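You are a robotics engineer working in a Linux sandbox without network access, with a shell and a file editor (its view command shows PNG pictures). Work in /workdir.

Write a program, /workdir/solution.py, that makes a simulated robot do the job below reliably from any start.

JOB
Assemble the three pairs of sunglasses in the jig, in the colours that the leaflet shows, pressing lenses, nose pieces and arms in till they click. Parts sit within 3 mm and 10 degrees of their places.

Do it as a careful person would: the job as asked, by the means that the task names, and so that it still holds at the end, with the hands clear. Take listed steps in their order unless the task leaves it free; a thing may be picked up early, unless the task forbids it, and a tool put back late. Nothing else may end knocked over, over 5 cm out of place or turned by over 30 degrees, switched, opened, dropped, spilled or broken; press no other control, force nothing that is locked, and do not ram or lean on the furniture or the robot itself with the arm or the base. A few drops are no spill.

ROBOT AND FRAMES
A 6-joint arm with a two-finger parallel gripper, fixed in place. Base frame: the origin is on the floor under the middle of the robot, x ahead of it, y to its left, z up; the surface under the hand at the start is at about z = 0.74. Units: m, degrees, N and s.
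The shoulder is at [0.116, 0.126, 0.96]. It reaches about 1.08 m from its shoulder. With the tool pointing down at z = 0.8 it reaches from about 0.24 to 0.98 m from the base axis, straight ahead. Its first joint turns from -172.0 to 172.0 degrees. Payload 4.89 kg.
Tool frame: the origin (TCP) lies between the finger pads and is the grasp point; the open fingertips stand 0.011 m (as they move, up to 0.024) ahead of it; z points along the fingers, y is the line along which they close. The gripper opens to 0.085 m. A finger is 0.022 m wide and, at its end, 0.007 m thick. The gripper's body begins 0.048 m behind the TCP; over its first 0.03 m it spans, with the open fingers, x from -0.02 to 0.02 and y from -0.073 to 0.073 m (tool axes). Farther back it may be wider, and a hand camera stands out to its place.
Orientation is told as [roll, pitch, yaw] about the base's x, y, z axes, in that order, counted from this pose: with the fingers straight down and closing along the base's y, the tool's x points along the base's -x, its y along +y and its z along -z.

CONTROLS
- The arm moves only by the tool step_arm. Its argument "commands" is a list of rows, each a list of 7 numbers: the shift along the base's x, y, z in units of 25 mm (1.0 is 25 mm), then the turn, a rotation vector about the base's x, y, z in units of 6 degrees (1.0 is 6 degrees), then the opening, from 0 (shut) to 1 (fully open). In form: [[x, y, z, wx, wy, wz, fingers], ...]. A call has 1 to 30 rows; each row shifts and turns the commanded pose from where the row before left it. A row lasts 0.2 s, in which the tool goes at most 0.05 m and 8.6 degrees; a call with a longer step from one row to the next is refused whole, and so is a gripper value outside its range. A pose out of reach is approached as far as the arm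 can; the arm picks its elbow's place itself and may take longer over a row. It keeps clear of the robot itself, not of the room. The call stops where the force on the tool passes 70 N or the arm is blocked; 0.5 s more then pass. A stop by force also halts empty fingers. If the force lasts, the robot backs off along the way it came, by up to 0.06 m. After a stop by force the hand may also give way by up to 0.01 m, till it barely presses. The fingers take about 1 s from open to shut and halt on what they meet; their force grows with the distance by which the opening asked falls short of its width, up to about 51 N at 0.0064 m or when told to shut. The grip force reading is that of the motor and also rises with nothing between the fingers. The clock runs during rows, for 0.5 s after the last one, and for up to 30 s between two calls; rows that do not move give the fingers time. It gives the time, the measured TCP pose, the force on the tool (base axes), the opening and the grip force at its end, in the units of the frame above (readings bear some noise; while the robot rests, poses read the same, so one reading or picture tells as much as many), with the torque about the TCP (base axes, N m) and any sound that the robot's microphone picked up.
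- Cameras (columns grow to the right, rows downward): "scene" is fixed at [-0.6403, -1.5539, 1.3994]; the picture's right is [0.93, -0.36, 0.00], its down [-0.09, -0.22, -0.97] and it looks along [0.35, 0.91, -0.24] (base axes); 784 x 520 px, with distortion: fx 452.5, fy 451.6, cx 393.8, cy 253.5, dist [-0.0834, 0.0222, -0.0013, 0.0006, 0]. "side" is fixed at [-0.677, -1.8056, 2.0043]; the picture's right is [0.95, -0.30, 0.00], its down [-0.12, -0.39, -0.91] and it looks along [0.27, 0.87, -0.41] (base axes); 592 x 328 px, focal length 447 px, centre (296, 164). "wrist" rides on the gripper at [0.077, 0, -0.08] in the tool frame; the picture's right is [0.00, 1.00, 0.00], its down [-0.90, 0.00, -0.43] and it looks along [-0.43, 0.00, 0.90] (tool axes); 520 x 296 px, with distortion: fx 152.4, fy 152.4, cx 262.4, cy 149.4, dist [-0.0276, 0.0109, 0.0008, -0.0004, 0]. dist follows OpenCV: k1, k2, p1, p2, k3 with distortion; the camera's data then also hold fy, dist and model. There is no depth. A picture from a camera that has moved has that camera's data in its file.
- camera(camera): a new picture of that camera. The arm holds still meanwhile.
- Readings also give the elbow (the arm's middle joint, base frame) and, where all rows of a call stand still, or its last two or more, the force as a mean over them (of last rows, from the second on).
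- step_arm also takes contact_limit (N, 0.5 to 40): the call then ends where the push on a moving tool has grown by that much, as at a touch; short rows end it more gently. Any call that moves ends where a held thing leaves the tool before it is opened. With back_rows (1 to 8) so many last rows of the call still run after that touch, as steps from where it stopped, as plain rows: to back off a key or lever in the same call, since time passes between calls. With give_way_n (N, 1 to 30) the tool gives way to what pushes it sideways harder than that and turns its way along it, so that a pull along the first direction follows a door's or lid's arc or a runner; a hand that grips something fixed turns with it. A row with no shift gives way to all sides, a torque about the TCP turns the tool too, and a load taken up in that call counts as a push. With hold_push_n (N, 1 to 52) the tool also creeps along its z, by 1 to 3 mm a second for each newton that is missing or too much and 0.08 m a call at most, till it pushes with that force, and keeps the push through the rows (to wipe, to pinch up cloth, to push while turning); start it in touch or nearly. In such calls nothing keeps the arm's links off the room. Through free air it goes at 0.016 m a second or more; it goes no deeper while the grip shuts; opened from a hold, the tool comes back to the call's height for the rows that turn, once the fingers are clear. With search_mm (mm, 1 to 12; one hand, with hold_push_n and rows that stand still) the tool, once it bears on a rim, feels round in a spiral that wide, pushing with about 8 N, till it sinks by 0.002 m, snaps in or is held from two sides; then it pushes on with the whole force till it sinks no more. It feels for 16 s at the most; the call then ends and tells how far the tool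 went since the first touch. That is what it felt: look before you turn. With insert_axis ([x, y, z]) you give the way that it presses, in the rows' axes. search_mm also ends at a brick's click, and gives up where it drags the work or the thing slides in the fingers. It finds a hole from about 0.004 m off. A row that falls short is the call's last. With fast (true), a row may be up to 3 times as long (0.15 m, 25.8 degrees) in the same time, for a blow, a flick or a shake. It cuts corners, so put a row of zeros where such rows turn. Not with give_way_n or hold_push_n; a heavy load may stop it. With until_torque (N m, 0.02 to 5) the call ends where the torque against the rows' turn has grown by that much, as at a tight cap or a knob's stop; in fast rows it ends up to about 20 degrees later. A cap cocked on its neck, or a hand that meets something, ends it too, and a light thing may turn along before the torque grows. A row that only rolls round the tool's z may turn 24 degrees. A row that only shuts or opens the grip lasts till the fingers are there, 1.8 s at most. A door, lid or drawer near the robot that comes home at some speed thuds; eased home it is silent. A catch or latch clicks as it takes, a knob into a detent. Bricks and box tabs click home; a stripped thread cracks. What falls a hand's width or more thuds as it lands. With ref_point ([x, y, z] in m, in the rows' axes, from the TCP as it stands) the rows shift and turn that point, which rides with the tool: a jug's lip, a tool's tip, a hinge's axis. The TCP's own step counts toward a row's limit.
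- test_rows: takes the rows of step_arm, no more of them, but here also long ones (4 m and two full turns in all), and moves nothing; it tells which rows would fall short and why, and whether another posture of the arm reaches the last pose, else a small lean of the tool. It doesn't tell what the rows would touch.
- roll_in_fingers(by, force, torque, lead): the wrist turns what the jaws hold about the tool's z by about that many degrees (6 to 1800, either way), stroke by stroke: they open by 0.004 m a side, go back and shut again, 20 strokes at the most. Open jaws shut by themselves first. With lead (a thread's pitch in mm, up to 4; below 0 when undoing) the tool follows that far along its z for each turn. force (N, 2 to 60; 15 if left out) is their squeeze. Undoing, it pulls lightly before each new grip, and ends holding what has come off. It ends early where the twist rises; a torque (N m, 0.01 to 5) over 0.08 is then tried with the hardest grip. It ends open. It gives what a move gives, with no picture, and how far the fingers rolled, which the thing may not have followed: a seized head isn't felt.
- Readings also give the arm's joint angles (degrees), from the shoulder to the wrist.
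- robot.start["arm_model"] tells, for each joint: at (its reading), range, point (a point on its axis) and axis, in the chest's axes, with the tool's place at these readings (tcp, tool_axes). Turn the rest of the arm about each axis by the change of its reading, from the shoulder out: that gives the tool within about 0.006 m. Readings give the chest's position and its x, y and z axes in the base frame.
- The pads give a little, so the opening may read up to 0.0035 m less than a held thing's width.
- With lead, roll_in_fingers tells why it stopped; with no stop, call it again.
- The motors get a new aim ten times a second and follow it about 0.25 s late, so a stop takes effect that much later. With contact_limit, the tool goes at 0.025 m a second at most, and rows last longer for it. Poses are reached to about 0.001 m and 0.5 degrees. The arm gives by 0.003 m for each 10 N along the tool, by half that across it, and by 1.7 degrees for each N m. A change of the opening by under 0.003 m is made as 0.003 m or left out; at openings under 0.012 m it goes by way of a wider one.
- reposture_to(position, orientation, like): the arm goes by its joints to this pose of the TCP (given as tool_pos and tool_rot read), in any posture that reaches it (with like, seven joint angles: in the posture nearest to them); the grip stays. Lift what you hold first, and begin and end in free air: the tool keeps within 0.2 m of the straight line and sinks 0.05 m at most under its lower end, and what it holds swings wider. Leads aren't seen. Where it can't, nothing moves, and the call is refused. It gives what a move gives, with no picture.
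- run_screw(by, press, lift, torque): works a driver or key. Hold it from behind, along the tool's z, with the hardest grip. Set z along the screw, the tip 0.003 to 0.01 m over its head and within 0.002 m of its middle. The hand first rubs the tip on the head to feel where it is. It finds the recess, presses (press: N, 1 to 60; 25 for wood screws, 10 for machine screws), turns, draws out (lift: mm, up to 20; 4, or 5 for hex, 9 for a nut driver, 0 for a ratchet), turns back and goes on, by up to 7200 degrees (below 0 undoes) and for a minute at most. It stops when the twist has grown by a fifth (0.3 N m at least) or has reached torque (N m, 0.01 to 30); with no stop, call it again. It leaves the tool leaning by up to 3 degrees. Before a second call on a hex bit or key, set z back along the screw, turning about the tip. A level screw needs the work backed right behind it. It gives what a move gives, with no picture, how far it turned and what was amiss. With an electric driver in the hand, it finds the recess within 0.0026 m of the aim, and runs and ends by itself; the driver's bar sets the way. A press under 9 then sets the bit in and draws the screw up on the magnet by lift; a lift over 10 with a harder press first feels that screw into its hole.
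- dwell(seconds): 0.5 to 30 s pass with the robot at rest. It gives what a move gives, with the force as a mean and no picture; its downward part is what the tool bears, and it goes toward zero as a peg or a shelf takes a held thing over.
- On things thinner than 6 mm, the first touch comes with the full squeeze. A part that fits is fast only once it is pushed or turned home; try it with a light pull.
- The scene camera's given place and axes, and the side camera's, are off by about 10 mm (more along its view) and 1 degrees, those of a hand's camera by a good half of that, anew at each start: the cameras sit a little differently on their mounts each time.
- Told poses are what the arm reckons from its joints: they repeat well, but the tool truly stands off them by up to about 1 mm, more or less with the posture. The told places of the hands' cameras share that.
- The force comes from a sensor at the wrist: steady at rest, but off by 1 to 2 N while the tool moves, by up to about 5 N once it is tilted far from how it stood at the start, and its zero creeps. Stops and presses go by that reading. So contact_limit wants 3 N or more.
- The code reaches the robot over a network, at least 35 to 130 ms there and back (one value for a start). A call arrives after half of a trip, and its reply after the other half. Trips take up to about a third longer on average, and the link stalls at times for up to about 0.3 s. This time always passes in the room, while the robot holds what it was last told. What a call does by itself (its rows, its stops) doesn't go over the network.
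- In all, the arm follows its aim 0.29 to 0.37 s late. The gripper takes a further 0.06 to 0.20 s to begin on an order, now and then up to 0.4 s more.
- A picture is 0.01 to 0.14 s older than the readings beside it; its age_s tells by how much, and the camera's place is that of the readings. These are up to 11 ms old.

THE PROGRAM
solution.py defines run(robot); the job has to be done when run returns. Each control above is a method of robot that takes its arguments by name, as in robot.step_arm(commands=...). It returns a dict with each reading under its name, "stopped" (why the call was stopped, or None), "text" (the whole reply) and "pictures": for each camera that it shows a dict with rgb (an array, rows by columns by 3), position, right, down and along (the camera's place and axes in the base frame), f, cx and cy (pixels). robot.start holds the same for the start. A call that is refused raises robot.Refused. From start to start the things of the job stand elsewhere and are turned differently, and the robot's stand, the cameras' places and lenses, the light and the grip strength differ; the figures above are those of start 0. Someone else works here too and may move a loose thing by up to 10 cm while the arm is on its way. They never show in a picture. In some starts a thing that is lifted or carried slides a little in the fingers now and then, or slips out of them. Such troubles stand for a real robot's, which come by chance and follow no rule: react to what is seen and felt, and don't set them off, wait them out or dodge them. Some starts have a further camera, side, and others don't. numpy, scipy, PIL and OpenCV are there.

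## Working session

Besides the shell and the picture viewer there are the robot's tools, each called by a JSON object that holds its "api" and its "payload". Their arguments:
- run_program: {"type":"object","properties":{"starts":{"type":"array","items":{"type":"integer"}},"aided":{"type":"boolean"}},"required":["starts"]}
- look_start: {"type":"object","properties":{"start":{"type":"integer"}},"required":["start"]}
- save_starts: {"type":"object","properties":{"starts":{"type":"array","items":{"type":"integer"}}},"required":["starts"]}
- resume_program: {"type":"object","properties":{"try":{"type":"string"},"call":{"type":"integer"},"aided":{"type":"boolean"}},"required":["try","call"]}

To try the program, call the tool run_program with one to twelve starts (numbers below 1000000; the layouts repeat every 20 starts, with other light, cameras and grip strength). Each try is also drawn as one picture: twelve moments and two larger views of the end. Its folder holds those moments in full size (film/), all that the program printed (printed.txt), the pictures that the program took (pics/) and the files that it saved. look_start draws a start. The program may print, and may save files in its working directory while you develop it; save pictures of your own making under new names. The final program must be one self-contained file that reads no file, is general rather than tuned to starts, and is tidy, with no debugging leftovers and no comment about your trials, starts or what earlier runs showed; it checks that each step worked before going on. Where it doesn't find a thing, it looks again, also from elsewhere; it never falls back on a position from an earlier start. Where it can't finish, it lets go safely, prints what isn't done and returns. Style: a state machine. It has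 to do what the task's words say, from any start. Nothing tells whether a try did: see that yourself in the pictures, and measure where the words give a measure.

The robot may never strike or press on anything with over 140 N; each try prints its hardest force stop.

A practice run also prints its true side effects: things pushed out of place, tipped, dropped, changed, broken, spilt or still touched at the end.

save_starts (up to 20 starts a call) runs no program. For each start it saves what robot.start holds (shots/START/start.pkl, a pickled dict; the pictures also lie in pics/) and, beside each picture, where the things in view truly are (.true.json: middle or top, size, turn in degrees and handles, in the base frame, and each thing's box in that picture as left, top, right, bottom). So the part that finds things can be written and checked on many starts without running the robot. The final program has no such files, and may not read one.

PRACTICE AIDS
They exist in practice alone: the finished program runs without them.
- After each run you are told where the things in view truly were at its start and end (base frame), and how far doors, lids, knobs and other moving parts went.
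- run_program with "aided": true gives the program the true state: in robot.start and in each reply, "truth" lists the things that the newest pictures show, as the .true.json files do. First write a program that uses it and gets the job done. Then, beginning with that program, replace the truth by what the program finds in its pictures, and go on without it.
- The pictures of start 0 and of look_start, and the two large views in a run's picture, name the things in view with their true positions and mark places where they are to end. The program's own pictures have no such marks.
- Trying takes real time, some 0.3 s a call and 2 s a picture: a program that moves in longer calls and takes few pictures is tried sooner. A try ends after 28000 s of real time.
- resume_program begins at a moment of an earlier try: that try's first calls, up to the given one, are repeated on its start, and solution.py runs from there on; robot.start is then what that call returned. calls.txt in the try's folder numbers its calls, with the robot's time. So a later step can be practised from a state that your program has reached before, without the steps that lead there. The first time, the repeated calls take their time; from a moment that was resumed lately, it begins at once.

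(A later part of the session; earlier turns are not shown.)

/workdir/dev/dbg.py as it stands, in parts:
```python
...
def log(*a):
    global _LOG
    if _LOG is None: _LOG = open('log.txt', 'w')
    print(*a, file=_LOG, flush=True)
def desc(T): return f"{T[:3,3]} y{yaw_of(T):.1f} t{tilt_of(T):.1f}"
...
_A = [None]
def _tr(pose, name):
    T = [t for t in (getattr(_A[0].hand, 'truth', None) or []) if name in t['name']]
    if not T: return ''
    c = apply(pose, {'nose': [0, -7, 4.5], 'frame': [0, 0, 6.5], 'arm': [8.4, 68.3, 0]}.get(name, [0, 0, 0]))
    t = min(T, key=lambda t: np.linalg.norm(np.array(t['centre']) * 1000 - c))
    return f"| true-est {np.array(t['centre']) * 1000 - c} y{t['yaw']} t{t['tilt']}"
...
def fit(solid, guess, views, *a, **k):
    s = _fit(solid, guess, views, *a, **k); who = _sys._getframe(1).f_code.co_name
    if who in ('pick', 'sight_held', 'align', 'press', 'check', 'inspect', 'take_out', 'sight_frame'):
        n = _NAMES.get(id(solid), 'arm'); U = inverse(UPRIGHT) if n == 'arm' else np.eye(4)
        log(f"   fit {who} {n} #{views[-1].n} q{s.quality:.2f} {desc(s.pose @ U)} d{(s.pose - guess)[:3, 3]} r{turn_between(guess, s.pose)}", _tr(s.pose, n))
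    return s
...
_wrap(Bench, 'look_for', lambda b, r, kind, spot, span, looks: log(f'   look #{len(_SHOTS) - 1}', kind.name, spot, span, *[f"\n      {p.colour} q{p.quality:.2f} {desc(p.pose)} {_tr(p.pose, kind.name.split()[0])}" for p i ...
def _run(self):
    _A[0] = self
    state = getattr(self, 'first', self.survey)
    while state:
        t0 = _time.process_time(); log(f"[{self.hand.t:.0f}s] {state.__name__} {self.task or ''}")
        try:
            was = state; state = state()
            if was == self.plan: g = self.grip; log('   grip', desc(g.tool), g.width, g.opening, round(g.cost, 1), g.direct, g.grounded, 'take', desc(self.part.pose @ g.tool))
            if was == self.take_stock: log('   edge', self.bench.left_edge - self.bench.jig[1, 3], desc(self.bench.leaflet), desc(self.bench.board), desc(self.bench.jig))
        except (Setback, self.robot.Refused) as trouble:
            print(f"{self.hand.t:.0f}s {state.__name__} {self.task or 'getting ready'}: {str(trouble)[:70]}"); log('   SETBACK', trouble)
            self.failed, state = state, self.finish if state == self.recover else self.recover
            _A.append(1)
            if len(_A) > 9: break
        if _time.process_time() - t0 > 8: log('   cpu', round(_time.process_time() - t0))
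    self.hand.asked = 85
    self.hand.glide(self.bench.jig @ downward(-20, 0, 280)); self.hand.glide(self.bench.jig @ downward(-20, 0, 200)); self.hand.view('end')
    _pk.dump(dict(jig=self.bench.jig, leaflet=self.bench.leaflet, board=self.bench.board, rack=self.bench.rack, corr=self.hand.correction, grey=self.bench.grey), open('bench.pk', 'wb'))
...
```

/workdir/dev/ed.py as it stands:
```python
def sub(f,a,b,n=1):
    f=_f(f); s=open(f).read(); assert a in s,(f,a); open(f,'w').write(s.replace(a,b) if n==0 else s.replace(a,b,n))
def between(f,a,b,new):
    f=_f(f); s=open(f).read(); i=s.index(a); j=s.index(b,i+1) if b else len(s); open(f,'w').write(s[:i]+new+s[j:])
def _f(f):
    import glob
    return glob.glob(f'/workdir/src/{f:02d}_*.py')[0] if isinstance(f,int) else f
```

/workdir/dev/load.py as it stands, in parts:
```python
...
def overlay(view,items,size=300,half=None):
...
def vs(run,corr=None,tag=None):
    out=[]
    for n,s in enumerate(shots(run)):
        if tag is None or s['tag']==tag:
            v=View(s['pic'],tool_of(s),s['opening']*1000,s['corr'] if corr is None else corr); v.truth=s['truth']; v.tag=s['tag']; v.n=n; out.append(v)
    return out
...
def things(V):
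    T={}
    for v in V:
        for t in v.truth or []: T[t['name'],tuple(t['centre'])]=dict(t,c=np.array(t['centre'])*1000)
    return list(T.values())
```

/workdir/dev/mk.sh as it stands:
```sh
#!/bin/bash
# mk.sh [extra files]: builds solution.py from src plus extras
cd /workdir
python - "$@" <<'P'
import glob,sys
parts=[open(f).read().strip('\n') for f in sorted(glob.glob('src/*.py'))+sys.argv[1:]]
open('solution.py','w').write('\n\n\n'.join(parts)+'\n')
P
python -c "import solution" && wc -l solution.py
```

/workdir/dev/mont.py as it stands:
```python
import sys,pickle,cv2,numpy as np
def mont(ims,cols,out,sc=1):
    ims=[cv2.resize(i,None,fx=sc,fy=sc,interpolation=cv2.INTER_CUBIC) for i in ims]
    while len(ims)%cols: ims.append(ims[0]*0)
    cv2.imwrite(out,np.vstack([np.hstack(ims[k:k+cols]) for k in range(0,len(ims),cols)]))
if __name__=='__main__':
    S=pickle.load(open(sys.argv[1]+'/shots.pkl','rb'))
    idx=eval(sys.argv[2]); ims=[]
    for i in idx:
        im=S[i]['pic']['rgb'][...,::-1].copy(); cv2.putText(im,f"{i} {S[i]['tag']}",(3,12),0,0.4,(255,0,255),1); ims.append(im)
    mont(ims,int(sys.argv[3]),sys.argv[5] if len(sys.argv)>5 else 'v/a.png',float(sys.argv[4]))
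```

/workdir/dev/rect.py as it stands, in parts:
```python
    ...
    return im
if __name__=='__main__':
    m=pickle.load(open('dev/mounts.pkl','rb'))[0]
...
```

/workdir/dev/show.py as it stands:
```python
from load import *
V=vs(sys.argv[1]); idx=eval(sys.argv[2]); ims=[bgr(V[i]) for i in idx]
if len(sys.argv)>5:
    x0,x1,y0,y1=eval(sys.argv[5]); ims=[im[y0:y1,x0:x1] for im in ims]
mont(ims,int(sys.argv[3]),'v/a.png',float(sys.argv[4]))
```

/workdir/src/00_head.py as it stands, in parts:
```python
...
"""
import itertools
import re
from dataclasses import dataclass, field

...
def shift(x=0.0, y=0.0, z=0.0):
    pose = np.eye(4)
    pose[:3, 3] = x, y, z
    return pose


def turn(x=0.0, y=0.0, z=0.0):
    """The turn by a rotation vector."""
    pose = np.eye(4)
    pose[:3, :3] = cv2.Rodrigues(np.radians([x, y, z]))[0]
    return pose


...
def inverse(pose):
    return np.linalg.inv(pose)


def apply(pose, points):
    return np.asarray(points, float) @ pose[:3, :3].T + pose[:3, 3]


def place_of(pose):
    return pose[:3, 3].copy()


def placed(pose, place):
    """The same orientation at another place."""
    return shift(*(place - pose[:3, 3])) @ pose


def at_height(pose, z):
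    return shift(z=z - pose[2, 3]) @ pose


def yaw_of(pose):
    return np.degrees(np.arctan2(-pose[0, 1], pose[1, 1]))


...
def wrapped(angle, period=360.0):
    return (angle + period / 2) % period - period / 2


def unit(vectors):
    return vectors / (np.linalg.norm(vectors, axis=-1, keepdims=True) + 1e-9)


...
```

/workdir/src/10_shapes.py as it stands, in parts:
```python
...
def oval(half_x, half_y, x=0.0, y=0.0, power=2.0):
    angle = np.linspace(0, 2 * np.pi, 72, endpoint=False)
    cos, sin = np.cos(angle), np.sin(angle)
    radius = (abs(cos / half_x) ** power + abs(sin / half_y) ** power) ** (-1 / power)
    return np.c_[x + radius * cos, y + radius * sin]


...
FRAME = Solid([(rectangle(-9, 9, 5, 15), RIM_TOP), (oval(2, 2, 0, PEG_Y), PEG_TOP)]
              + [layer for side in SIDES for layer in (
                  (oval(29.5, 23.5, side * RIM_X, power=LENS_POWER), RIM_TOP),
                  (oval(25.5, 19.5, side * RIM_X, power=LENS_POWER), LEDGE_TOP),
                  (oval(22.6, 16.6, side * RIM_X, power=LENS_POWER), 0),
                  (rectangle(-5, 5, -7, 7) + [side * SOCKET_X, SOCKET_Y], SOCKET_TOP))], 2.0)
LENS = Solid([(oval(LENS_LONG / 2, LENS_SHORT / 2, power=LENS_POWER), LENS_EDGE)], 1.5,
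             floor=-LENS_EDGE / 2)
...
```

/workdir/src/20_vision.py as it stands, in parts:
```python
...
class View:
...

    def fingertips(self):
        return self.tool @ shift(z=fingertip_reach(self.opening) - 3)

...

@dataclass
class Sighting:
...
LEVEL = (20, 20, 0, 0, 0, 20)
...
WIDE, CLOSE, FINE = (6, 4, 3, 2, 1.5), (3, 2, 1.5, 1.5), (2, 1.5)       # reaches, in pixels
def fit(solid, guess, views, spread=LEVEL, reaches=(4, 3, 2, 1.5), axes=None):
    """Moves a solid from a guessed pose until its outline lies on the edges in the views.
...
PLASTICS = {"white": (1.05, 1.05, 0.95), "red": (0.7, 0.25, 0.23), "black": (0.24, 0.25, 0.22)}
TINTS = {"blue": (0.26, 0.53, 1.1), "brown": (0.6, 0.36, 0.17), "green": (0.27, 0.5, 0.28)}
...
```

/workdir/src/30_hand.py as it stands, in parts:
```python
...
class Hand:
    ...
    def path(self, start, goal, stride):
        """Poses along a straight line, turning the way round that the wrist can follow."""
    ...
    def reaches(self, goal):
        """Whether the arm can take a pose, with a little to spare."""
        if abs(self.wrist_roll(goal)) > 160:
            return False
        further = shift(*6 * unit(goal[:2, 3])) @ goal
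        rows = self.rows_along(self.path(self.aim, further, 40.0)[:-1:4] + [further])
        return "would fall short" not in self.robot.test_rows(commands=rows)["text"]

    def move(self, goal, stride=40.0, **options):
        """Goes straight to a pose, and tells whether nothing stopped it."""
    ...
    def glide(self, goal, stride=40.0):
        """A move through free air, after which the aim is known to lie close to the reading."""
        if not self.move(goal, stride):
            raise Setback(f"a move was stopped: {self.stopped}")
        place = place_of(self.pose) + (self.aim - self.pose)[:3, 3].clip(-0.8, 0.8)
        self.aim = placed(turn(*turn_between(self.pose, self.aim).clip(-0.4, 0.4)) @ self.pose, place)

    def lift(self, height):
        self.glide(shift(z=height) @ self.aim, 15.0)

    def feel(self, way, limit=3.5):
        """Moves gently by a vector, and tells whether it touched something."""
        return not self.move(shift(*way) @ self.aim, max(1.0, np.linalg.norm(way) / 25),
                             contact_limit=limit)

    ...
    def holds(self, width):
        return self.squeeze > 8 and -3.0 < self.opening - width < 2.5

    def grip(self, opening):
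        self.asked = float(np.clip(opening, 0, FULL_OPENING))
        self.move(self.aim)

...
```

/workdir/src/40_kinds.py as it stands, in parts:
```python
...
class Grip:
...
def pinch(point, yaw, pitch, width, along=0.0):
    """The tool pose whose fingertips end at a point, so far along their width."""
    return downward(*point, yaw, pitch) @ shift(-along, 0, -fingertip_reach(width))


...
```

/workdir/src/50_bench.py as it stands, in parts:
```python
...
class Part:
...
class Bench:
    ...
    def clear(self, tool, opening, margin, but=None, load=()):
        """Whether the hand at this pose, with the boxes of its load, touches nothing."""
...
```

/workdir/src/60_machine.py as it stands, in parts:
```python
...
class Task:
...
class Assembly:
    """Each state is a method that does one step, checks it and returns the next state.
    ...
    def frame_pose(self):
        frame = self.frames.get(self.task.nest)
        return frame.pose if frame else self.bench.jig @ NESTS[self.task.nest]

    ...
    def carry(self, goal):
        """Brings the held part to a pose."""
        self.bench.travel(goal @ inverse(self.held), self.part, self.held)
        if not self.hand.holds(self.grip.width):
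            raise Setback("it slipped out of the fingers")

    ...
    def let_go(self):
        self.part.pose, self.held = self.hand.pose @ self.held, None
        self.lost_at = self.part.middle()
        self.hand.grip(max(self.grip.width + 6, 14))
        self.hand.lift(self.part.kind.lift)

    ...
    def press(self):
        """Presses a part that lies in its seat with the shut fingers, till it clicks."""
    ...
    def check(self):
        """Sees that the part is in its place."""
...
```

```bash
cd /workdir && cat > dev/t4.py <<'E'
from load import *
ims=[]
for run,ns in (('015_start9',(55,56,57)),('015_start2',(83,84,85))):
    V=vs(run)
    for n in ns:
        v=V[n]; g=v.tool@inverse(pinch((0,0,-4),180,0,38))
        if n in (57,85):
            t=min([t for t in things([v]) if 'lens' in t['name']],key=lambda t:np.linalg.norm(t['c']-v.tool[:3,3])); g=shift(*t['c']-[0.3,0.6,0.4])@turn(z=t['yaw'])
        ims.append(overlay(v,[(LENS,g)],400))
mont(ims,3,'v/a.png',1)
E
python dev/t4.py; grep -h -A1 "gauge.*lens" runs/015_*/log.txt | grep fit | cut -c18-170
```

```text
 lens #51 q0.77 [ 635.1 -197.6  776.1] y90.7 t1.5 d[ 0.  -1.1 -0. ] r[ 1.9 -0.   0.7] | true-est [-0.1  1.6 -0.1] y-90.0 t0
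 lens #57 q0.80 [ 635.6 -198.5  774.5] y89.2 t0.3 d[ 0.5 -1.2  0. ] r[ 0.4 -0.  -0.7] | true-est [-0.6  3.5  2.5] y-91.0 t2
 lens #61 q0.81 [ 635.6 -198.4  775.5] y90.2 t2.0 d[ 0.1 -1.2 -0. ] r[ 2.  -0.   0.3] | true-est [-0.6  1.4 -0.5] y-90.0 t0
 lens #67 q0.83 [ 635.8 -198.5  776. ] y90.8 t1.7 d[ 0.2 -1.3 -0. ] r[ 1.5 -0.   0.9] | true-est [-0.8  1.5  0. ] y-90.0 t0
 lens #73 q0.83 [ 636.  -197.3  775. ] y92.8 t0.3 d[ 0.3 -0.4 -0. ] r[-0.2 -0.   3.1] | true-est [-1.   1.3 -0. ] y-90.0 t3
 lens #77 q0.82 [ 636.4 -197.6  776.1] y92.3 t0.8 d[ 0.1 -0.7 -0. ] r[0.9 0.  2.3] | true-est [-0.4  0.6 -0.1] y-90.0 t1
 lens #83 q0.89 [ 636.  -197.2  776.1] y90.7 t1.1 d[ 0.1 -1.   0. ] r[-0.8 -0.  -0. ] | true-est [-0.   1.2 -0.1] y-89.0 t3
 lens #43 q0.84 [ 683.6 -249.   775.1] y91.5 t2.0 d[-0.3 -1.1 -0. ] r[2.  0.  1.3] | true-est [0.4 2.  0.9] y-89.0 t0
 lens #49 q0.81 [ 683.9 -248.8  775.2] y90.7 t1.7 d[-0.3 -1.2 -0. ] r[1.8 0.  0.5] | true-est [1.1 1.8 0.8] y-90.0 t0
 lens #55 q0.77 [ 684.5 -248.6  774.7] y91.2 t1.4 d[-0.4 -1.2 -0. ] r[1.5 0.  1.1] | true-est [0.5 2.6 0.3] y-90.0 t0
 lens #63 q0.77 [ 683.9 -248.9  774.9] y90.5 t1.4 d[-0.5 -1.1 -0. ] r[1.7 0.  0.3] | true-est [1.1 1.9 1.1] y-90.0 t1
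 lens #69 q0.89 [ 684.6 -248.5  775.4] y91.1 t0.6 d[-0.4 -0.5 -0. ] r[0.6 0.  1. ] | true-est [0.4 1.5 0.6] y-90.0 t0
 lens #75 q0.88 [ 684.9 -247.7  774.8] y91.5 t0.7 d[-0.6 -0.1 -0. ] r[0.6 0.  1.6] | true-est [1.1 1.7 0.2] y-90.0 t0
```

View /workdir/v/a.png

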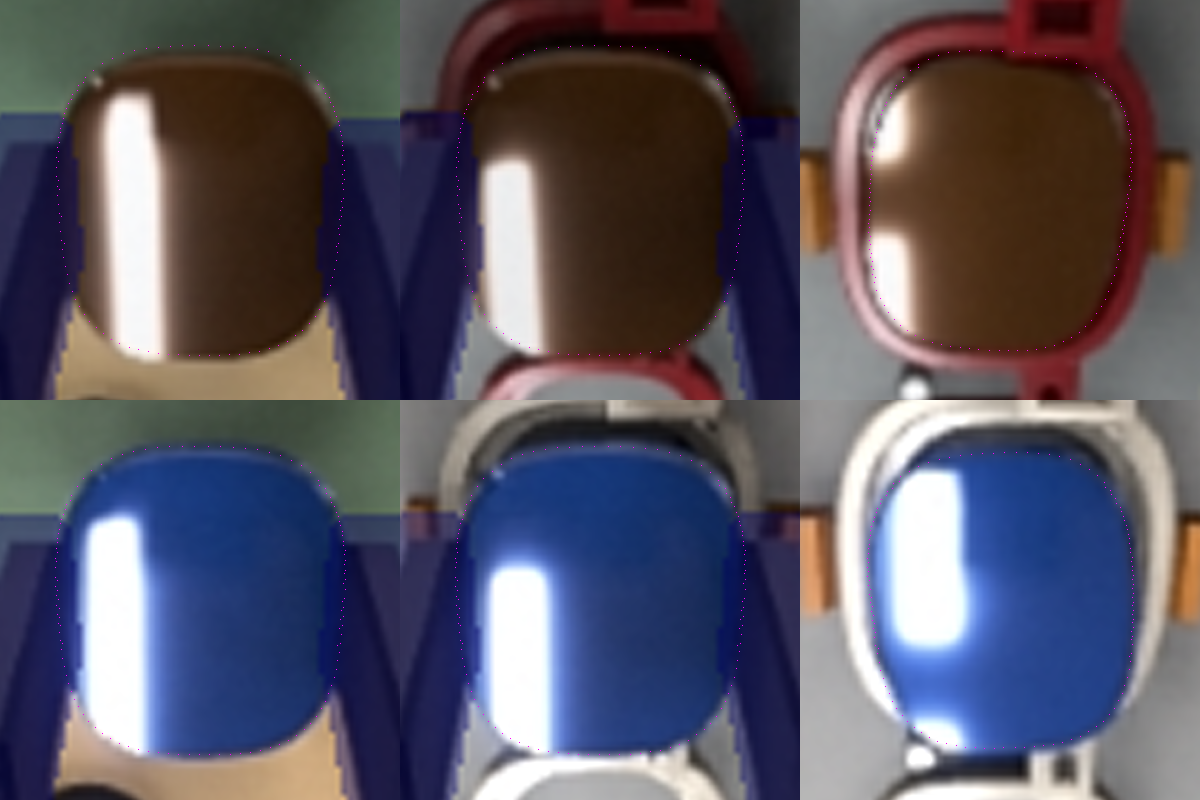

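```bash
cd /workdir && sed -n '1,6p;60,66p' runs/015_start9/calls.txt | cut -c1-150; cat > dev/t5.py <<'E'
from load import *
import copy
def tinted(v,tint,plastic,grey):
    keep=np.array(tint)*grey
    others=np.array([grey,np.array(plastic)*grey]); u,s,vt=np.linalg.svd(unit(others)); B=vt[:2][s>0.1]
    w=unit(keep-B.T@(B@keep)); c=copy.copy(v); c.rgb=np.repeat(np.maximum(v.rgb@w,0)[...,None],3,2).astype(np.float32); return c
PL={'blue':'white','brown':'red','green':'black'}
if __name__=='__main__':
  ims=[]
  for run in ('015_start9','015_start2'):
    V=vs(run); grey=pickle.load(open(f'runs/{run}/bench.pk','rb'))['grey']
    for v in V:
        if v.tag.endswith(('align','take_out','check')) and (34<v.opening<40 or not v.tag.endswith('align')):
            T=[t for t in things([v]) if 'lens' in t['name']]
            if not T: continue
            t=min(T,key=lambda t:np.linalg.norm(t['c']-v.tool[:3,3])); col=t['name'].split()[0]
            if np.linalg.norm((t['c']-v.tool[:3,3])[:2])>10: continue
            c=tinted(v,TINTS[col],PLASTICS[PL[col]],grey)
            if v.tag.endswith('align'):
                g=v.tool@inverse(pinch((0,0,-4),180,0,38)); g=at_height(g,t['c'][2]-0.3); s=fit(LENS,g,[c],(10,0,0,0,0,10),(10,6,4,3,2,1.5),v.fingertips())
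            else:
                g=shift(*v.tool[:2,3],t['c'][2]-0.5)@turn(z=90); s=fit(LENS,g,[c],LEVEL,(10,6,4,3,2,1.5))
            print(v.n,v.tag[-8:],col,f"q{s.quality:.2f}",t['c']-s.pose[:3,3],f"{wrapped(t['yaw']-yaw_of(s.pose),180):.1f}",t['tilt'])
            ims.append(overlay(c,[(LENS,s.pose)],150).clip(0,85)*3)
  mont(ims,8,'v/a.png',1)
E
python dev/t5.py
```

```text
1 0.9 s step_arm
2 5.3 s step_arm
3 5.3 s camera
4 8.3 s step_arm
5 12.8 s step_arm
6 12.9 s camera
60 85.7 s test_rows
61 86.6 s step_arm
62 88.3 s step_arm
63 88.4 s camera
64 88.5 s test_rows
65 90.6 s step_arm
66 91.5 s step_armTraceback (most recent call last):
  File "/workdir/dev/t5.py", line 25, in <module>
    mont(ims,8,'v/a.png',1)
    ~~~~^^^^^^^^^^^^^^^^^^^
  File "/workdir/dev/mont.py", line 5, in mont
    cv2.imwrite(out,np.vstack([np.hstack(ims[k:k+cols]) for k in range(0,len(ims),cols)]))
                    ~~~~~~~~~^^^^^^^^^^^^^^^^^^^^^^^^^^^^^^^^^^^^^^^^^^^^^^^^^^^^^^^^^^^^
    return _nx.concatenate(arrs, 0, dtype=dtype, casting=casting)
           ~~~~~~~~~~~~~~~^^^^^^^^^^^^^^^^^^^^^^^^^^^^^^^^^^^^^^^
ValueError: need at least one array to concatenate
```

View /workdir/v/a.png

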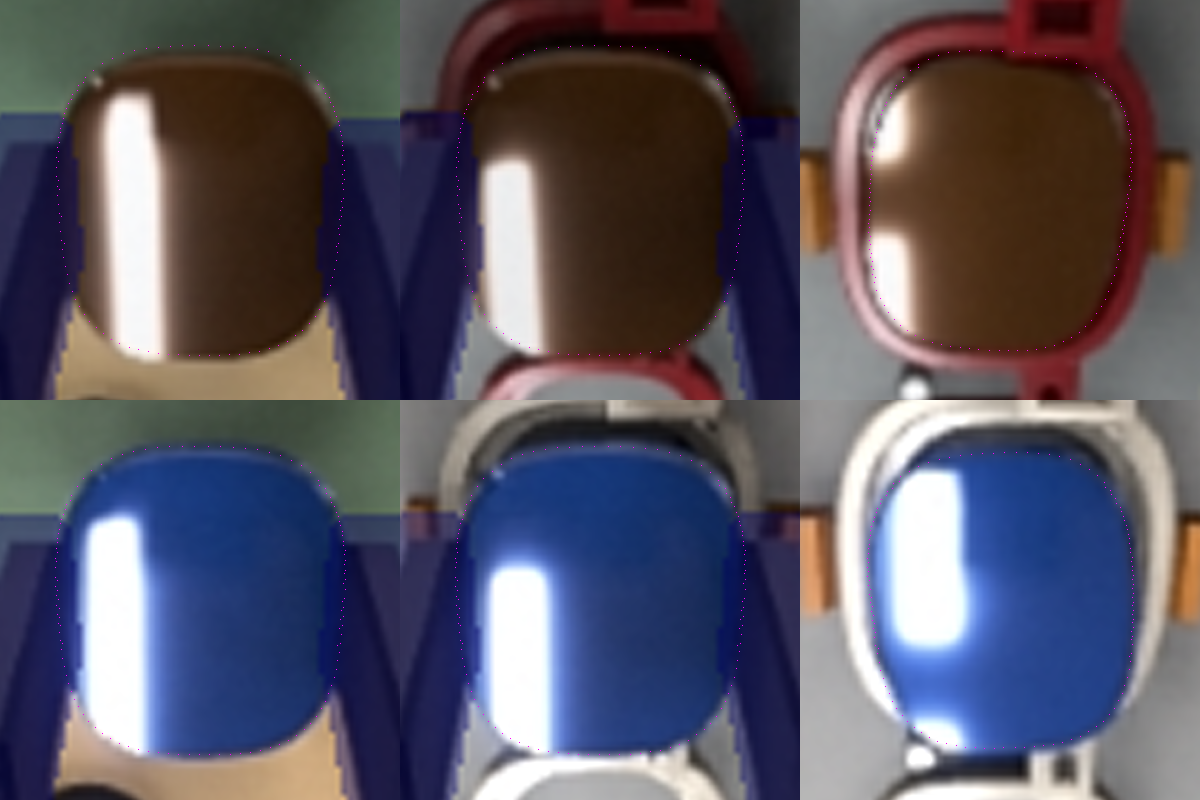

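```bash
cd /workdir && python - <<'E'
import sys; sys.path.insert(0,'dev')
from load import *
V=vs('015_start9'); v=V[56]; print(v.tag,v.opening,v.tool[:3,3],[(t['name'],t['c']) for t in things([v])][:12])
E
```

```text
_run/align/_view 38.0 [755.  -84.9 785.3] [('black frame', array([ 839., -120.,  757.])), ('red frame', array([ 755., -121.,  757.])), ('white frame', array([ 670., -120.,  757.])), ('green lens', array([840., -86., 754.])), ('green lens', array([ 839., -154.,  754.])), ('brown lens', array([ 671., -392.,  763.])), ('brown lens', array([755., -85., 767.])), ('blue lens', array([ 750., -323.,  763.])), ('blue lens', array([ 835., -388.,  763.])), ('nose piece', array([662.,  15., 745.])), ('black arm', array([ 810., -511.,  814.])), ('black arm', array([ 690., -511.,  814.]))]
```

```bash
cd /workdir && sed -i "s/v.tag=s\['tag'\]; v.n=n/v.tag=s['tag'].replace('\/_view',''); v.n=n/" dev/load.py && python dev/t5.py
```

```text
44 un/align green q0.40 [0.56 0.23 0.34] -2.6 2
45 un/check green q0.60 [1.08 1.81 0.5 ] -1.0 0
50 un/align green q0.45 [0.95 1.42 0.26] -0.3 2
51 un/check green q0.58 [0.31 1.54 0.5 ] -2.4 0
56 un/align brown q0.35 [-0.02  0.88  0.29] 1.9 2
57 take_out brown q0.47 [1.1  1.53 0.5 ] 1.7 0
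59 un/check brown q0.46 [1.04 1.66 0.5 ] 0.6 0
64 un/align brown q0.31 [0.73 0.8  0.3 ] 2.3 2
65 un/check brown q0.47 [0.42 0.83 0.5 ] 1.2 0
70 un/align blue q0.85 [0.74 1.38 0.3 ] 1.3 1
71 un/check blue q0.82 [0.23 1.19 0.5 ] 0.4 0
76 un/align blue q0.72 [0.43 0.81 0.3 ] 2.4 1
77 un/check blue q0.82 [1.11 1.33 0.5 ] 0.6 0
52 un/align green q0.50 [-0.51  1.2   0.27] 0.4 2
53 un/check green q0.59 [-0.45  1.19  0.5 ] 0.1 0
62 un/align green q0.46 [-0.13  0.25  0.32] 0.3 2
63 un/check green q0.68 [0.19 1.46 0.5 ] 0.1 0
68 un/align brown q0.48 [0.09 1.01 0.29] 0.9 2
69 un/check brown q0.49 [-0.16  1.35  0.5 ] 1.9 0
78 un/align brown q0.38 [0.01 0.54 0.29] -0.5 2
79 un/check brown q0.65 [-0.58  0.88  0.5 ] 0.8 0
84 un/align blue q0.73 [0.19 0.47 0.31] 1.3 2
85 take_out blue q0.79 [0.11 0.39 0.5 ] -0.2 5
87 take_out blue q0.88 [-0.69  0.68  0.5 ] 0.2 4
89 take_out blue q0.74 [-0.53  0.95  0.5 ] 3.3 0
91 un/check blue q0.82 [-0.15  1.06  0.5 ] 0.8 0
```

View /workdir/v/a.png

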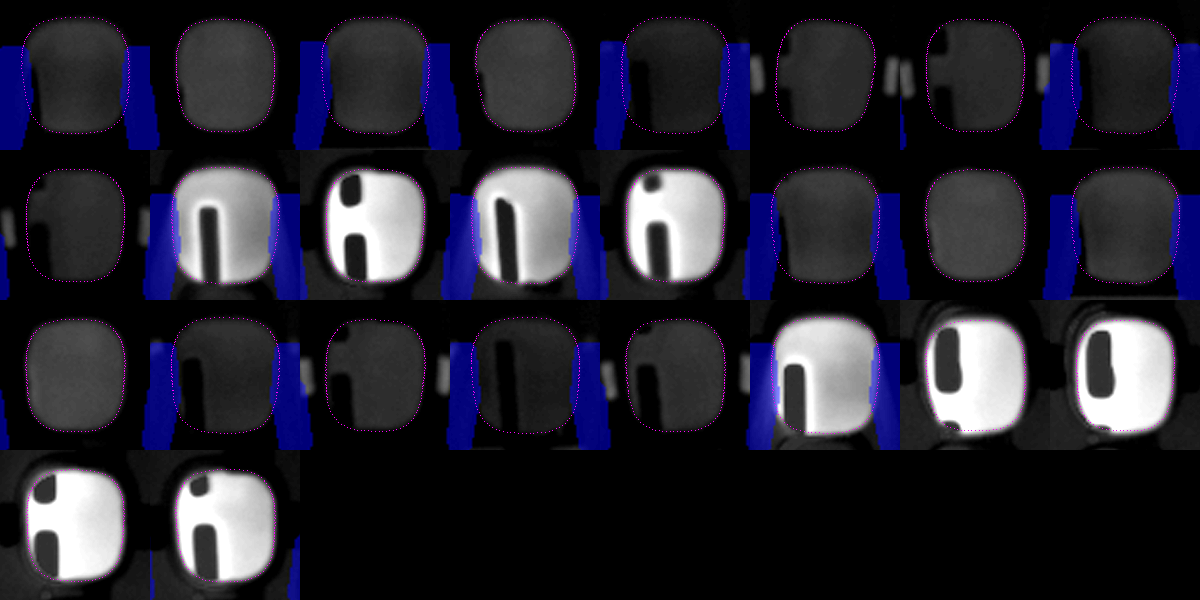

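```bash
cd /workdir && grep -A16 "lens #57" runs/015_start2/log.txt | cut -c1-170 | head -24; sed -n 654,690p runs/015_start2/log.txt | cut -c1-150 | head -12; cd dev; python - <<'E'
from ed import *
f='/workdir/dev/dbg.py'
between(f,'def _run(self):',None,'''class _Count:
    def __init__(self, robot): self.r, self.n = robot, 0
    def __getattr__(self, k):
        a = getattr(self.r, k)
        if k not in ('step_arm', 'camera', 'test_rows', 'dwell'): return a
        def g(**kw):
            self.n += 1; return a(**kw)
        return g
RESUME, MAXFAIL = None, 14
def _dump(A, state):
    b, h = A.bench, A.hand
    ix = lambda l, x: None if x is None or x not in l else l.index(x)
    d = dict(call=A.robot.n, state=state.__name__,
             bench={k: v for k, v in vars(b).items() if k not in ('hand', 'parts')},
             hand={k: getattr(h, k) for k in ('aim', 'asked', 'mount', 'correction', 'clicked')},
             parts=[dict(vars(p), kind=KINDS.index(p.kind)) for p in b.parts], tasks=[dict(vars(t), kind=KINDS.index(t.kind)) for t in A.tasks],
             frames={k: ix(b.parts, p) for k, p in A.frames.items()}, part=ix(b.parts, A.part), task=ix(A.tasks, A.task), grip=A.grip and vars(A.grip),
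             own={k: v for k, v in vars(A).items() if v is None or isinstance(v, (np.ndarray, int, float, bool, np.generic))})
    with open('states.pk', 'ab') as f: _pk.dump(d, f)
def _restore(A, run, call):
    with open(f'/workdir/runs/{run}/states.pk', 'rb') as f:
        d = _pk.load(f)
        while d['call'] != call: d = _pk.load(f)
    vars(A).update(d['own']); vars(A.bench).update(d['bench']); vars(A.hand).update(d['hand'])
    P = A.bench.parts = [Part(**dict(p, kind=KINDS[p['kind']])) for p in d['parts']]
    A.tasks = [Task(**dict(t, kind=KINDS[t['kind']])) for t in d['tasks']]
    A.frames = {k: P[i] for k, i in d['frames'].items()}
    A.part = None if d['part'] is None else P[d['part']]; A.task = None if d['task'] is None else A.tasks[d['task']]
    A.grip = d['grip'] and Grip(**d['grip']); A.robot.n = call
    return getattr(A, d['state'])
def _begin(self):
    _A[0] = self
    self.robot = self.hand.robot = _Count(self.robot)
    return _restore(self, *RESUME) if RESUME else self.survey
def _run(self, state=None, until=None):
    state = state or _begin(self)
    while state:
        if until and state.__name__ in until: return state
        t0 = _time.process_time(); log(f"[{self.hand.t:.0f}s c{self.robot.n}] {state.__name__} {self.task or ''}"); _dump(self, state)
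        try:
            was = state; state = state()
            if was == self.plan and state == self.pick: g = self.grip; log('   grip', desc(g.tool), g.width, g.opening, round(g.cost, 1), g.direct, g.grounded, 'take', desc(self.part.pose @ g.tool))
            if was == self.take_stock: log('   edge', self.bench.left_edge - self.bench.jig[1, 3], desc(self.bench.leaflet), desc(self.bench.board), desc(self.bench.jig))
        except (Setback, self.robot.Refused) as trouble:
            print(f"{self.hand.t:.0f}s {state.__name__} {self.task or 'getting ready'}: {str(trouble)[:70]}"); log('   SETBACK', trouble)
            self.failed, state = state, self.finish if state == self.recover else self.recover
            _A.append(1)
            if len(_A) > MAXFAIL: break
        if _time.process_time() - t0 > 8: log('   cpu', round(_time.process_time() - t0))
    _pk.dump(dict(jig=self.bench.jig, leaflet=self.bench.leaflet, board=self.bench.board, rack=self.bench.rack, corr=self.hand.correction, grey=self.bench.grey), open('bench.pk', 'wb'))
    self.hand.view('end')
Assembly.run = _run
''')
sub(20,'''    def fingertips(self):''','''    def tinted(self, tint, others):
        """The same view, showing only how much of a tint each pixel has that the others lack."""
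        _, sizes, axes = np.linalg.svd(unit(np.array(others)), full_matrices=False)
        own = tint - axes[sizes > 0.1].T @ axes[sizes > 0.1] @ tint
        view = copy.copy(self)
        view.rgb = np.dstack([np.maximum(100 * self.rgb @ own / (own @ own), 0).astype(np.float32)] * 3)
        view.free = self.free * ~ndimage.binary_dilation(self.rgb.max(2) > 240, iterations=3)
        return view

    def fingertips(self):''')
sub(0,"import itertools","import copy\nimport itertools"); sub(0,"dataclass, field","dataclass")
E
cat > x2.py <<'E'
def run(robot):
    A = Assembly(robot); A.run(until=('check',))
    for k in range(3): A.run(A.check(), until=('check',) if k < 2 else ('gauge',))
    _dump(A, A.gauge); print('call', A.robot.n)
E
cd ..; dev/mk.sh dev/dbg.py dev/x2.py
```

```text
   fit sight_held lens #57 q0.80 [ 635.6 -198.5  774.5] y89.2 t0.3 d[ 0.5 -1.2  0. ] r[ 0.4 -0.  -0.7] | true-est [-0.6  3.5  2.5] y-91.0 t2
[319s] set_aside green lens of pair 3
   feel True [ 613.7 -273.1  780.2] y-89.5 t0.8 [ 0.6 -0.5  0.4] miss [-177.  -169.6    8.7]
[328s] find green lens of pair 3
   look #59 lens [ 614.8 -273.4  763.5] 24 
      green q0.90 [ 613.7 -271.3  763.5] y89.6 t0.0 | true-est [-0.7  0.3 -0.5] y-91.0 t0
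[336s] plan green lens of pair 3
   grip [ 0.  -0.  18.6] y180.0 t0.0 38.0 45.0 0.0 True False take [ 613.7 -271.3  782.1] y-90.4 t0.0
[336s] pick green lens of pair 3
   fit pick lens #60 q0.90 [ 613.8 -271.6  763.5] y89.3 t0.0 d[ 0.  -0.3  0. ] r[ 0.   0.  -0.2] | true-est [-0.8  0.6 -0.5] y-91.0 t0
   feel False [ 613.7 -272.2  782.5] y-90.9 t0.1 [-0.1  0.   0.3] miss [-177.5 -167.8    5.3]
   grip 34.0 -> 38.0 16.5N [ 613.7 -272.2  782.6] y-90.9 t0.1 [ 0.  -0.3  0.3]
[350s] gauge green lens of pair 3
   fit sight_held lens #61 q0.81 [ 635.6 -198.4  775.5] y90.2 t2.0 d[ 0.1 -1.2 -0. ] r[ 2.  -0.   0.3] | true-est [-0.6  1.4 -0.5] y-90.0 t0
[352s] align green lens of pair 3
   fit sight_held lens #62 q0.84 [ 791.3 -104.3  767.8] y91.6 t0.8 d[ 0.1  0.1 -0. ] r[0.8 0.  1.6] | true-est [-0.3  1.3  0.2] y-90.0 t2
   fit align frame #62 q0.54 [790.8 -70.1 750.2] y-90.1 t0.0 d[-0.3  0.3  0. ] r[ 0.   0.  -0.3] | true-est [-0.8  0.1  0.3] y-90.0 t0
[1368s] find red arm of pair 2
   look #233 arm [ 600.4 -453.5  807.6] 24 
      red q0.79 [ 600.  -450.6  745.2] y177.3 t89.9 | true-est [-0.1  0.2  0.8] y0.0 t2
[1374s] plan red arm of pair 2
   grip [  2. 119.   0.] y116.6 t90.0 4.0 17 0.0 True False take [ 599.8 -456.5  864.1] y91.3 t1.9
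[1374s] pick red arm of pair 2
   fit pick arm #234 q0.69 [ 599.9 -450.5  745.2] y0.8 t1.9 d[-0.  0.  0.] r[-0.  -0.  -0.5] | true-est [0.1 0.2 0.8] y0.0 t2
   feel False [ 600.7 -457.6  863.3] y90.7 t1.7 [ 0.2 -0.2  0.5] miss [-114.  -453.4   84.9]
   grip 0.0 -> 4.0 38.9N [ 600.7 -457.5  863.2] y90.7 t1.7 [ 0.  -0.3  0.7]
[1390s] gauge red arm of pair 2
   feel True [ 632.6 -197.4  857.4] y-1.2 t0.4 [ 0.4 -0.2  0.8] miss [ -79.2 -193.9  -15.3]
   fit sight_held arm #235 q0.90 [ 635.5 -197.   759.9] y-91.1 t0.2 d[0.  0.6 0. ] r[ 0.1 -0.  -0. ] | true-est [-0.2  0.1 -0.2] y-91.0 t0
1484 solution.py
```

{"api": "run_program", "payload": {"starts": [9], "aided": true}}

```text
start 9: the program ran to its end; ended at 219 s after 179 calls; force stops 0; side effects: ws black lens0 is still touched; picture: runs/016_start9/film.png
truly, at the start (base frame, m): black frame middle [0.583, -0.102, 0.747], turned -106.0 degrees; red frame middle [0.757, 0.083, 0.747], turned -71.0 degrees; white frame middle [0.704, 0.304, 0.747], turned -169.0 degrees; green lens middle [0.666, -0.314, 0.763], turned -100.0 degrees; green lens middle [0.75, -0.388, 0.763], turned -90.0 degrees; brown lens middle [0.671, -0.392, 0.763], turned -84.0 degrees; brown lens middle [0.835, -0.323, 0.763], turned -90.0 degrees; blue lens middle [0.75, -0.323, 0.763], turned -90.0 degrees; blue lens middle [0.835, -0.388, 0.763], turned -90.0 degrees; black arm middle [0.81, -0.511, 0.814], turned 0.0 degrees; black arm middle [0.69, -0.511, 0.814], turned 0.0 degrees; red arm middle [0.65, -0.511, 0.814], turned 0.0 degrees; red arm middle [0.77, -0.511, 0.814], turned 0.0 degrees; white arm middle [0.73, -0.511, 0.814], turned 0.0 degrees; white arm middle [0.85, -0.511, 0.814], turned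 0.0 degrees
truly, at the end (base frame, m): red frame middle [0.755, -0.121, 0.757], turned -90.0 degrees; white frame middle [0.67, -0.12, 0.757], turned -90.0 degrees; green lens middle [0.665, -0.315, 0.791], turned -100.0 degrees; green lens middle [0.75, -0.388, 0.763], turned -90.0 degrees; brown lens middle [0.671, -0.392, 0.763], turned -84.0 degrees; brown lens middle [0.835, -0.323, 0.763], turned -90.0 degrees; blue lens middle [0.75, -0.323, 0.763], turned -90.0 degrees; blue lens middle [0.835, -0.388, 0.763], turned -90.0 degrees; black arm middle [0.81, -0.511, 0.814], turned 0.0 degrees; black arm middle [0.69, -0.511, 0.814], turned 0.0 degrees; red arm middle [0.65, -0.511, 0.814], turned 0.0 degrees; red arm middle [0.77, -0.511, 0.814], turned 0.0 degrees; white arm middle [0.73, -0.511, 0.814], turned 0.0 degrees; white arm middle [0.85, -0.511, 0.814], turned 0.0 degrees; sunglasses leaflet middle [0.992, -0.19, 0.873], turned -87.0 degrees
call 179
```

```bash
cd /workdir && sed -n 666,720p runs/015_start2/log.txt | cut -c1-160 | grep -A14 "find red" | head -30; python dev/show.py 015_start2 "231,232,233,238" 2 1
```

```text
[1422s] find red arm of pair 2
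   look #238 arm [ 700.3 -450.9  850.2] 130 
      red q0.75 [ 719.9 -451.3  745.2] y167.7 t89.4 | true-est [-0.3  1.2  0. ] y0.0 t4 
      red q0.53 [ 639.4 -451.1  745.2] y-139.5 t88.9 | true-est [39.3 -0.   0.7] y0.0 t2
   look #240 arm [ 719.3 -456.1  807.5] 24 
      red q0.72 [ 720.8 -449.1  745.2] y162.5 t88.9 | true-est [-0.7 -0.4  0.1] y0.0 t4
[1434s] plan red arm of pair 2
   grip [  2. 119.   0.] y116.6 t90.0 4.0 17 0.0 True False take [ 718.6 -458.2  863.9] y91.2 t3.6
[1434s] pick red arm of pair 2
   fit pick arm #241 q0.77 [ 720.5 -449.7  745.2] y1.3 t3.6 d[-0.3 -0.6  0. ] r[-0.  0. -0.] | true-est [-0.4  0.1  0.1] y0.0 t4
   feel False [ 718.6 -458.4  863.6] y91.2 t3.5 [0.6 0.  0. ] miss [   7.1 -320.1   85.2]
   grip 0.0 -> 4.0 39.0N [ 718.5 -458.3  863.6] y91.1 t3.4 [0.5 0.7 0.4]
[1453s] gauge red arm of pair 2
   feel True [ 634.  -197.3  857.6] y-1.2 t0.3 [0.7 0.1 0.7] miss [-76.9 -60.4 -15.6]
   fit sight_held arm #242 q0.92 [ 635.3 -197.3  760.3] y-91.1 t0.2 d[0.  0.1 0. ] r[-0.1  0.   0. ] | true-est [-0.2 -0.  -0.6] y-91.0 t0
```

View /workdir/v/a.png

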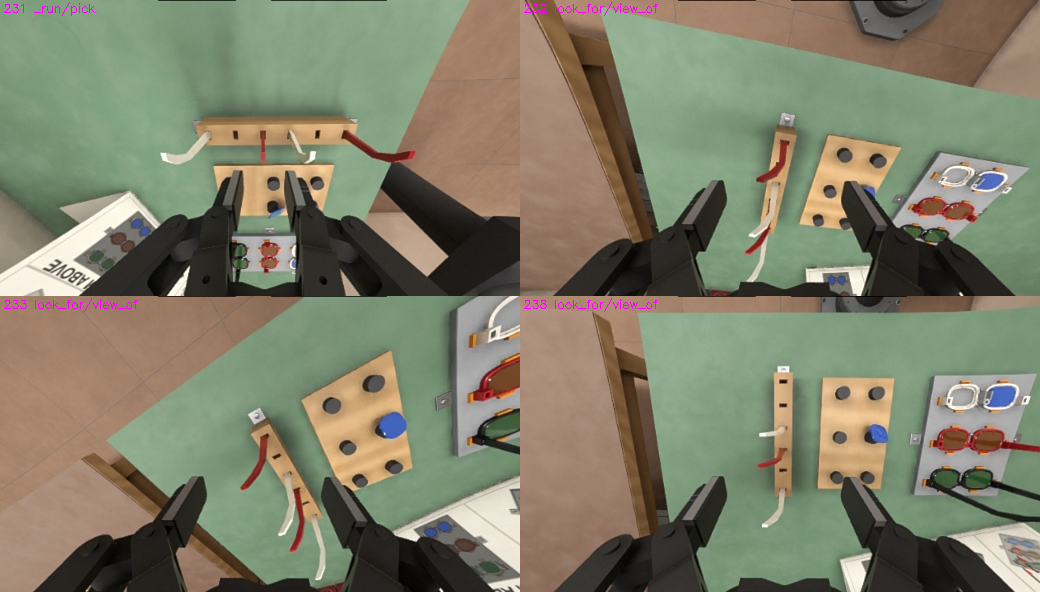

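```bash
cd /workdir && cat > dev/x3.py <<'E'
RESUME = ('016_start9', 179)
def run(robot):
    A = Assembly(robot); _begin(A); h, b = A.hand, A.bench
    goal = A.frame_pose() @ A.seat; yaw = yaw_of(goal @ A.grip.tool)
    def see(tag):
        h.asked = 60; h.glide(goal @ A.grip.tool @ shift(z=-30)); v = h.view()
        c = v.tinted(np.array(TINTS['green']) * b.grey, [b.grey, b.grey * PLASTICS['black']])
        s = fit(LENS, shift(z=1.2) @ goal, [c], LEVEL, (14, 10, 6, 4, 3, 2, 1.5)); f = fit(FRAME, A.frame_pose(), [v], LEVEL, CLOSE)
        g = f.pose @ A.seat
        print(tag, f"q{s.quality:.2f} off", (s.pose - g)[:2, 3], f"{wrapped(yaw_of(s.pose) - yaw_of(g)):.1f}", 'frame', (f.pose - A.frame_pose())[:2, 3], _tr(s.pose, 'lens'))
        return s.pose
    def drag(p, d, tw=0, force=3):
        h.grip(0); h.glide(pinch(place_of(p) + [0, 0, 8], yaw, 0, 0)); h.feel([0, 0, -12], 3.0); z = h.pose[2, 3]; f0 = h.force.copy()
        for k in range(6):
            if h.force[2] - f0[2] > force: break
            h.move(shift(z=-0.7) @ h.aim)
        p0 = place_of(h.pose); f1 = h.force.copy()
        h.move(placed(turn(z=tw) @ h.aim, place_of(h.aim) + [*d, 0]), 1.0)
        print('   drag', np.array(d), tw, f'z {z:.1f}', 'went', place_of(h.pose) - p0, f1 - f0, h.force - f0); h.lift(12)
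    A.carry(shift(0, -5, 14) @ goal); h.feel([0, 0, -24], 3.0); print('rim touch', h.pose[2, 3]); A.let_go()
    p = see('placed 0,-5')
    drag(p, (goal - p)[:2, 3]); p = see('dragged home')
    drag(p, (0, 0), 8); p = see('twisted 8')
    drag(p, (4, 0)); p = see('dragged 4,0')
    drag(p, (goal - p)[:2, 3], wrapped(yaw_of(goal) - yaw_of(p))); p = see('dragged home')
    for gap in (4, 8):
        h.asked = 38 + gap; h.glide(p @ pinch((0, 0, 6), 180, 0, 38)); h.feel([0, 0, -10], 3.0); z = h.pose[2, 3]; h.grip(34)
        print('regrip', gap, f'{z:.1f}', h.opening, h.squeeze, h.force); h.lift(10); print('   lifted', h.opening, h.squeeze)
        if h.holds(38):
            h.glide(placed(turn(z=7) @ h.aim, place_of(h.aim))); h.feel([0, 0, -14], 3.0)
        h.grip(44); h.lift(20); p = see('after regrip')
    drag(p, (goal - p)[:2, 3], wrapped(yaw_of(goal) - yaw_of(p))); p = see('dragged home')
E
dev/mk.sh dev/dbg.py dev/x3.py
```

```text
1512 solution.py
```

{"api": "resume_program", "payload": {"try": "016_start9", "call": 179, "aided": true}}

```text
start 9: the program crashed; ended at 284 s after 51 calls; force stops 1, the hardest at 70 N; side effects: ws black lens0 is still touched; picture: runs/017_start9/film.png
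truly, at the start (base frame, m): black frame middle [0.583, -0.102, 0.747], turned -106.0 degrees; red frame middle [0.757, 0.083, 0.747], turned -71.0 degrees; white frame middle [0.704, 0.304, 0.747], turned -169.0 degrees; green lens middle [0.666, -0.314, 0.763], turned -100.0 degrees; green lens middle [0.75, -0.388, 0.763], turned -90.0 degrees; brown lens middle [0.671, -0.392, 0.763], turned -84.0 degrees; brown lens middle [0.835, -0.323, 0.763], turned -90.0 degrees; blue lens middle [0.75, -0.323, 0.763], turned -90.0 degrees; blue lens middle [0.835, -0.388, 0.763], turned -90.0 degrees; black arm middle [0.81, -0.511, 0.814], turned 0.0 degrees; black arm middle [0.69, -0.511, 0.814], turned 0.0 degrees; red arm middle [0.65, -0.511, 0.814], turned 0.0 degrees; red arm middle [0.77, -0.511, 0.814], turned 0.0 degrees; white arm middle [0.73, -0.511, 0.814], turned 0.0 degrees; white arm middle [0.85, -0.511, 0.814], turned 0.0 degrees
truly, at the end (base frame, m): black frame middle [0.84, -0.121, 0.757], turned -89.0 degrees; red frame middle [0.755, -0.121, 0.757], turned -90.0 degrees; white frame middle [0.67, -0.12, 0.757], turned -90.0 degrees; green lens middle [0.833, -0.09, 0.757], turned -90.0 degrees; green lens middle [0.75, -0.388, 0.763], turned -90.0 degrees; brown lens middle [0.671, -0.392, 0.763], turned -84.0 degrees; brown lens middle [0.835, -0.323, 0.763], turned -90.0 degrees; blue lens middle [0.75, -0.323, 0.763], turned -90.0 degrees; blue lens middle [0.835, -0.388, 0.763], turned -90.0 degrees; black arm middle [0.81, -0.511, 0.814], turned 0.0 degrees; black arm middle [0.69, -0.511, 0.814], turned 0.0 degrees; red arm middle [0.65, -0.511, 0.814], turned 0.0 degrees; red arm middle [0.77, -0.511, 0.814], turned 0.0 degrees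; white arm middle [0.73, -0.511, 0.814], turned 0.0 degrees; white arm middle [0.85, -0.511, 0.814], turned 0.0 degrees; sunglasses leaflet middle [0.992, -0.19, 0.873], turned -87.0 degrees
rim touch 777.4
placed 0,-5 q0.82 off [-1.  -5.6] 0.1 frame [0.7 0.1] | true-est [0.7 1.8 1.1] y-89.0 t6
   drag [0.1 5.5] 0 z 781.1 went [ 0.3  4.2 -0.3] [-0.8  0.4  4.5] [-0.4 -1.7  4. ]
dragged home q0.83 off [-0.6 -5.7] 0.8 frame [0.4 1.3] | true-est [0.7 1.8 1.1] y-89.0 t5
   drag [0 0] 8 z 780.9 went [-0.3 -0.3  0.1] [-0.4  0.   4.4] [-2.3  1.   5.5]
twisted 8 q0.82 off [-0.8 -5.6] 0.6 frame [1.6 0.9] | true-est [0.7 2.1 1.1] y-89.0 t5
   drag [4 0] 0 z 780.8 went [3.  0.8 0.2] [-0.8  0.1  3.9] [-3.3  0.2  4.1]
dragged 4,0 q0.83 off [-0.7 -5.5] 0.9 frame [1.7 1. ] | true-est [0.2 1.9 1.1] y-90.0 t5
   drag [-1.3  4.5] -0.42088516301666345 z 780.9 went [-1.7  3.5 -0.3] [-0.7  0.2  4.1] [ 0.3 -1.6  3. ]
dragged home q0.80 off [-0.6 -5.5] 1.3 frame [1.4 0.7] | true-est [0.3 2.2 1.1] y-90.0 t5
regrip 4 776.6 36.8 17.6 [-0.8  0.2  2.5]
Traceback (most recent call last):
  File "solution.py", line 1508, in run
    print('regrip', gap, f'{z:.1f}', h.opening, h.squeeze, h.force); h.lift(10); print('   lifted', h.opening, h.squeeze)
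                                                                     ~~~~~~^^^^
  File "solution.py", line 644, in lift
    self.glide(shift(z=height) @ self.aim, 15.0)
    ~~~~~~~~~~^^^^^^^^^^^^^^^^^^^^^^^^^^^^^^^^^^
  File "solution.py", line 639, in glide
    raise Setback(f"a move was stopped: {self.stopped}")
<run_path>.Setback: a move was stopped: stopped in row 1: the force on the tool passed its limit at 70 N (the readings are from after the stop); the commanded pose is now the measured one
```

```bash
cd /workdir && cat > dev/x3.py <<'E'
RESUME = ('016_start9', 179)
OFFS = [(0, -5, 0), (4, 0, 0), (-2, 1, 0), (0, 0, 7), (3, -4, -6), (-8, 2, 0)]
def run(robot):
    A = Assembly(robot); _begin(A); h, b = A.hand, A.bench
    def see(tag):
        h.asked = 60; h.glide(goal @ A.grip.tool @ shift(z=-30)); v = h.view(); fr = A.frames[A.task.nest]
        c = v.tinted(np.array(TINTS[A.part.colour]) * b.grey, [b.grey, b.grey * PLASTICS[fr.colour]])
        s = fit(LENS, shift(z=1.2) @ goal, [c], LEVEL, (14, 10, 6, 4, 3, 2, 1.5)); f = fit(FRAME, A.frame_pose(), [v], LEVEL, CLOSE)
        g = f.pose @ A.seat
        print(tag, f"q{s.quality:.2f} off", (s.pose - g)[:2, 3], f"{wrapped(yaw_of(s.pose) - yaw_of(g)):.1f}", f'over {over(s.pose, g).max():.1f}', _tr(s.pose, 'lens')[10:])
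        return s.pose, g
    rim = np.c_[oval(25, 19, power=3), np.zeros(72)]
    def over(p, g):
        q = apply(inverse(g) @ p, rim)[:, :2]
        return np.array([-cv2.pointPolygonTest(rim[:, :2].astype(np.float32), tuple(x), True) for x in q])
    def drag(p, g, force=3):
        k = over(p, g).argmax(); t = unit(rim[(k + 1) % 72] - rim[k - 1]); n = np.array([t[1], -t[0], 0]); c = rim[k] - 2 * n
        n = p[:3, :3] @ n; a = np.degrees(np.arctan2(n[1], n[0])); pt = apply(p, c) + [0, 0, 8]
        opts = [pinch(pt, a, 10, 0, -11), pinch(pt, a + 180, -10, 0, 11)]
        opts = [o for o in opts if b.clear(o, 0, 0.3, A.part) and h.reaches(o)]
        if not opts: print('no room'); return
        d = (apply(g, c) - apply(p, c)) * [1, 1, 0]; d = d + 2.5 * unit(d)
        h.grip(0); h.glide(shift(z=10) @ opts[0]); h.glide(opts[0]); h.feel([0, 0, -12], 3.0); z = (h.pose - opts[0])[2, 3] + 8; f0 = h.force.copy()
        for k in range(6):
            if h.force[2] - f0[2] > force: break
            h.move(shift(z=-0.7) @ h.aim)
        p0 = place_of(h.pose); f1 = h.force.copy()
        h.move(shift(*d) @ h.aim, 1.0)
        print('   drag', d[:2], f'z {z:.1f}', 'went', place_of(h.pose) - p0, h.force - f0, h.stopped or ''); h.lift(12)
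    for off in OFFS:
        goal = A.frame_pose() @ A.seat; h.clicked = False
        try:
            A.carry(shift(*off[:2], 14) @ goal @ turn(z=off[2])); h.feel([0, 0, -24], 3.0); A.let_go()
            p, g = see(f'PLACED {off}')
            for k in range(4):
                if over(p, g).max() < 1.1 and k: break
                drag(p, g); p, g = see('  now')
            if over(p, g).max() < 1.1: A.press(); print('  clicked')
        except Setback as e: print(e); h.lift(20)
        A.part.pose, A.part.fitted, A.task.done = goal, True, True
        if off != OFFS[-1]: A.run(A.choose, until=('gauge',))
E
dev/mk.sh dev/dbg.py dev/x3.py
```

```text
1521 solution.py
```

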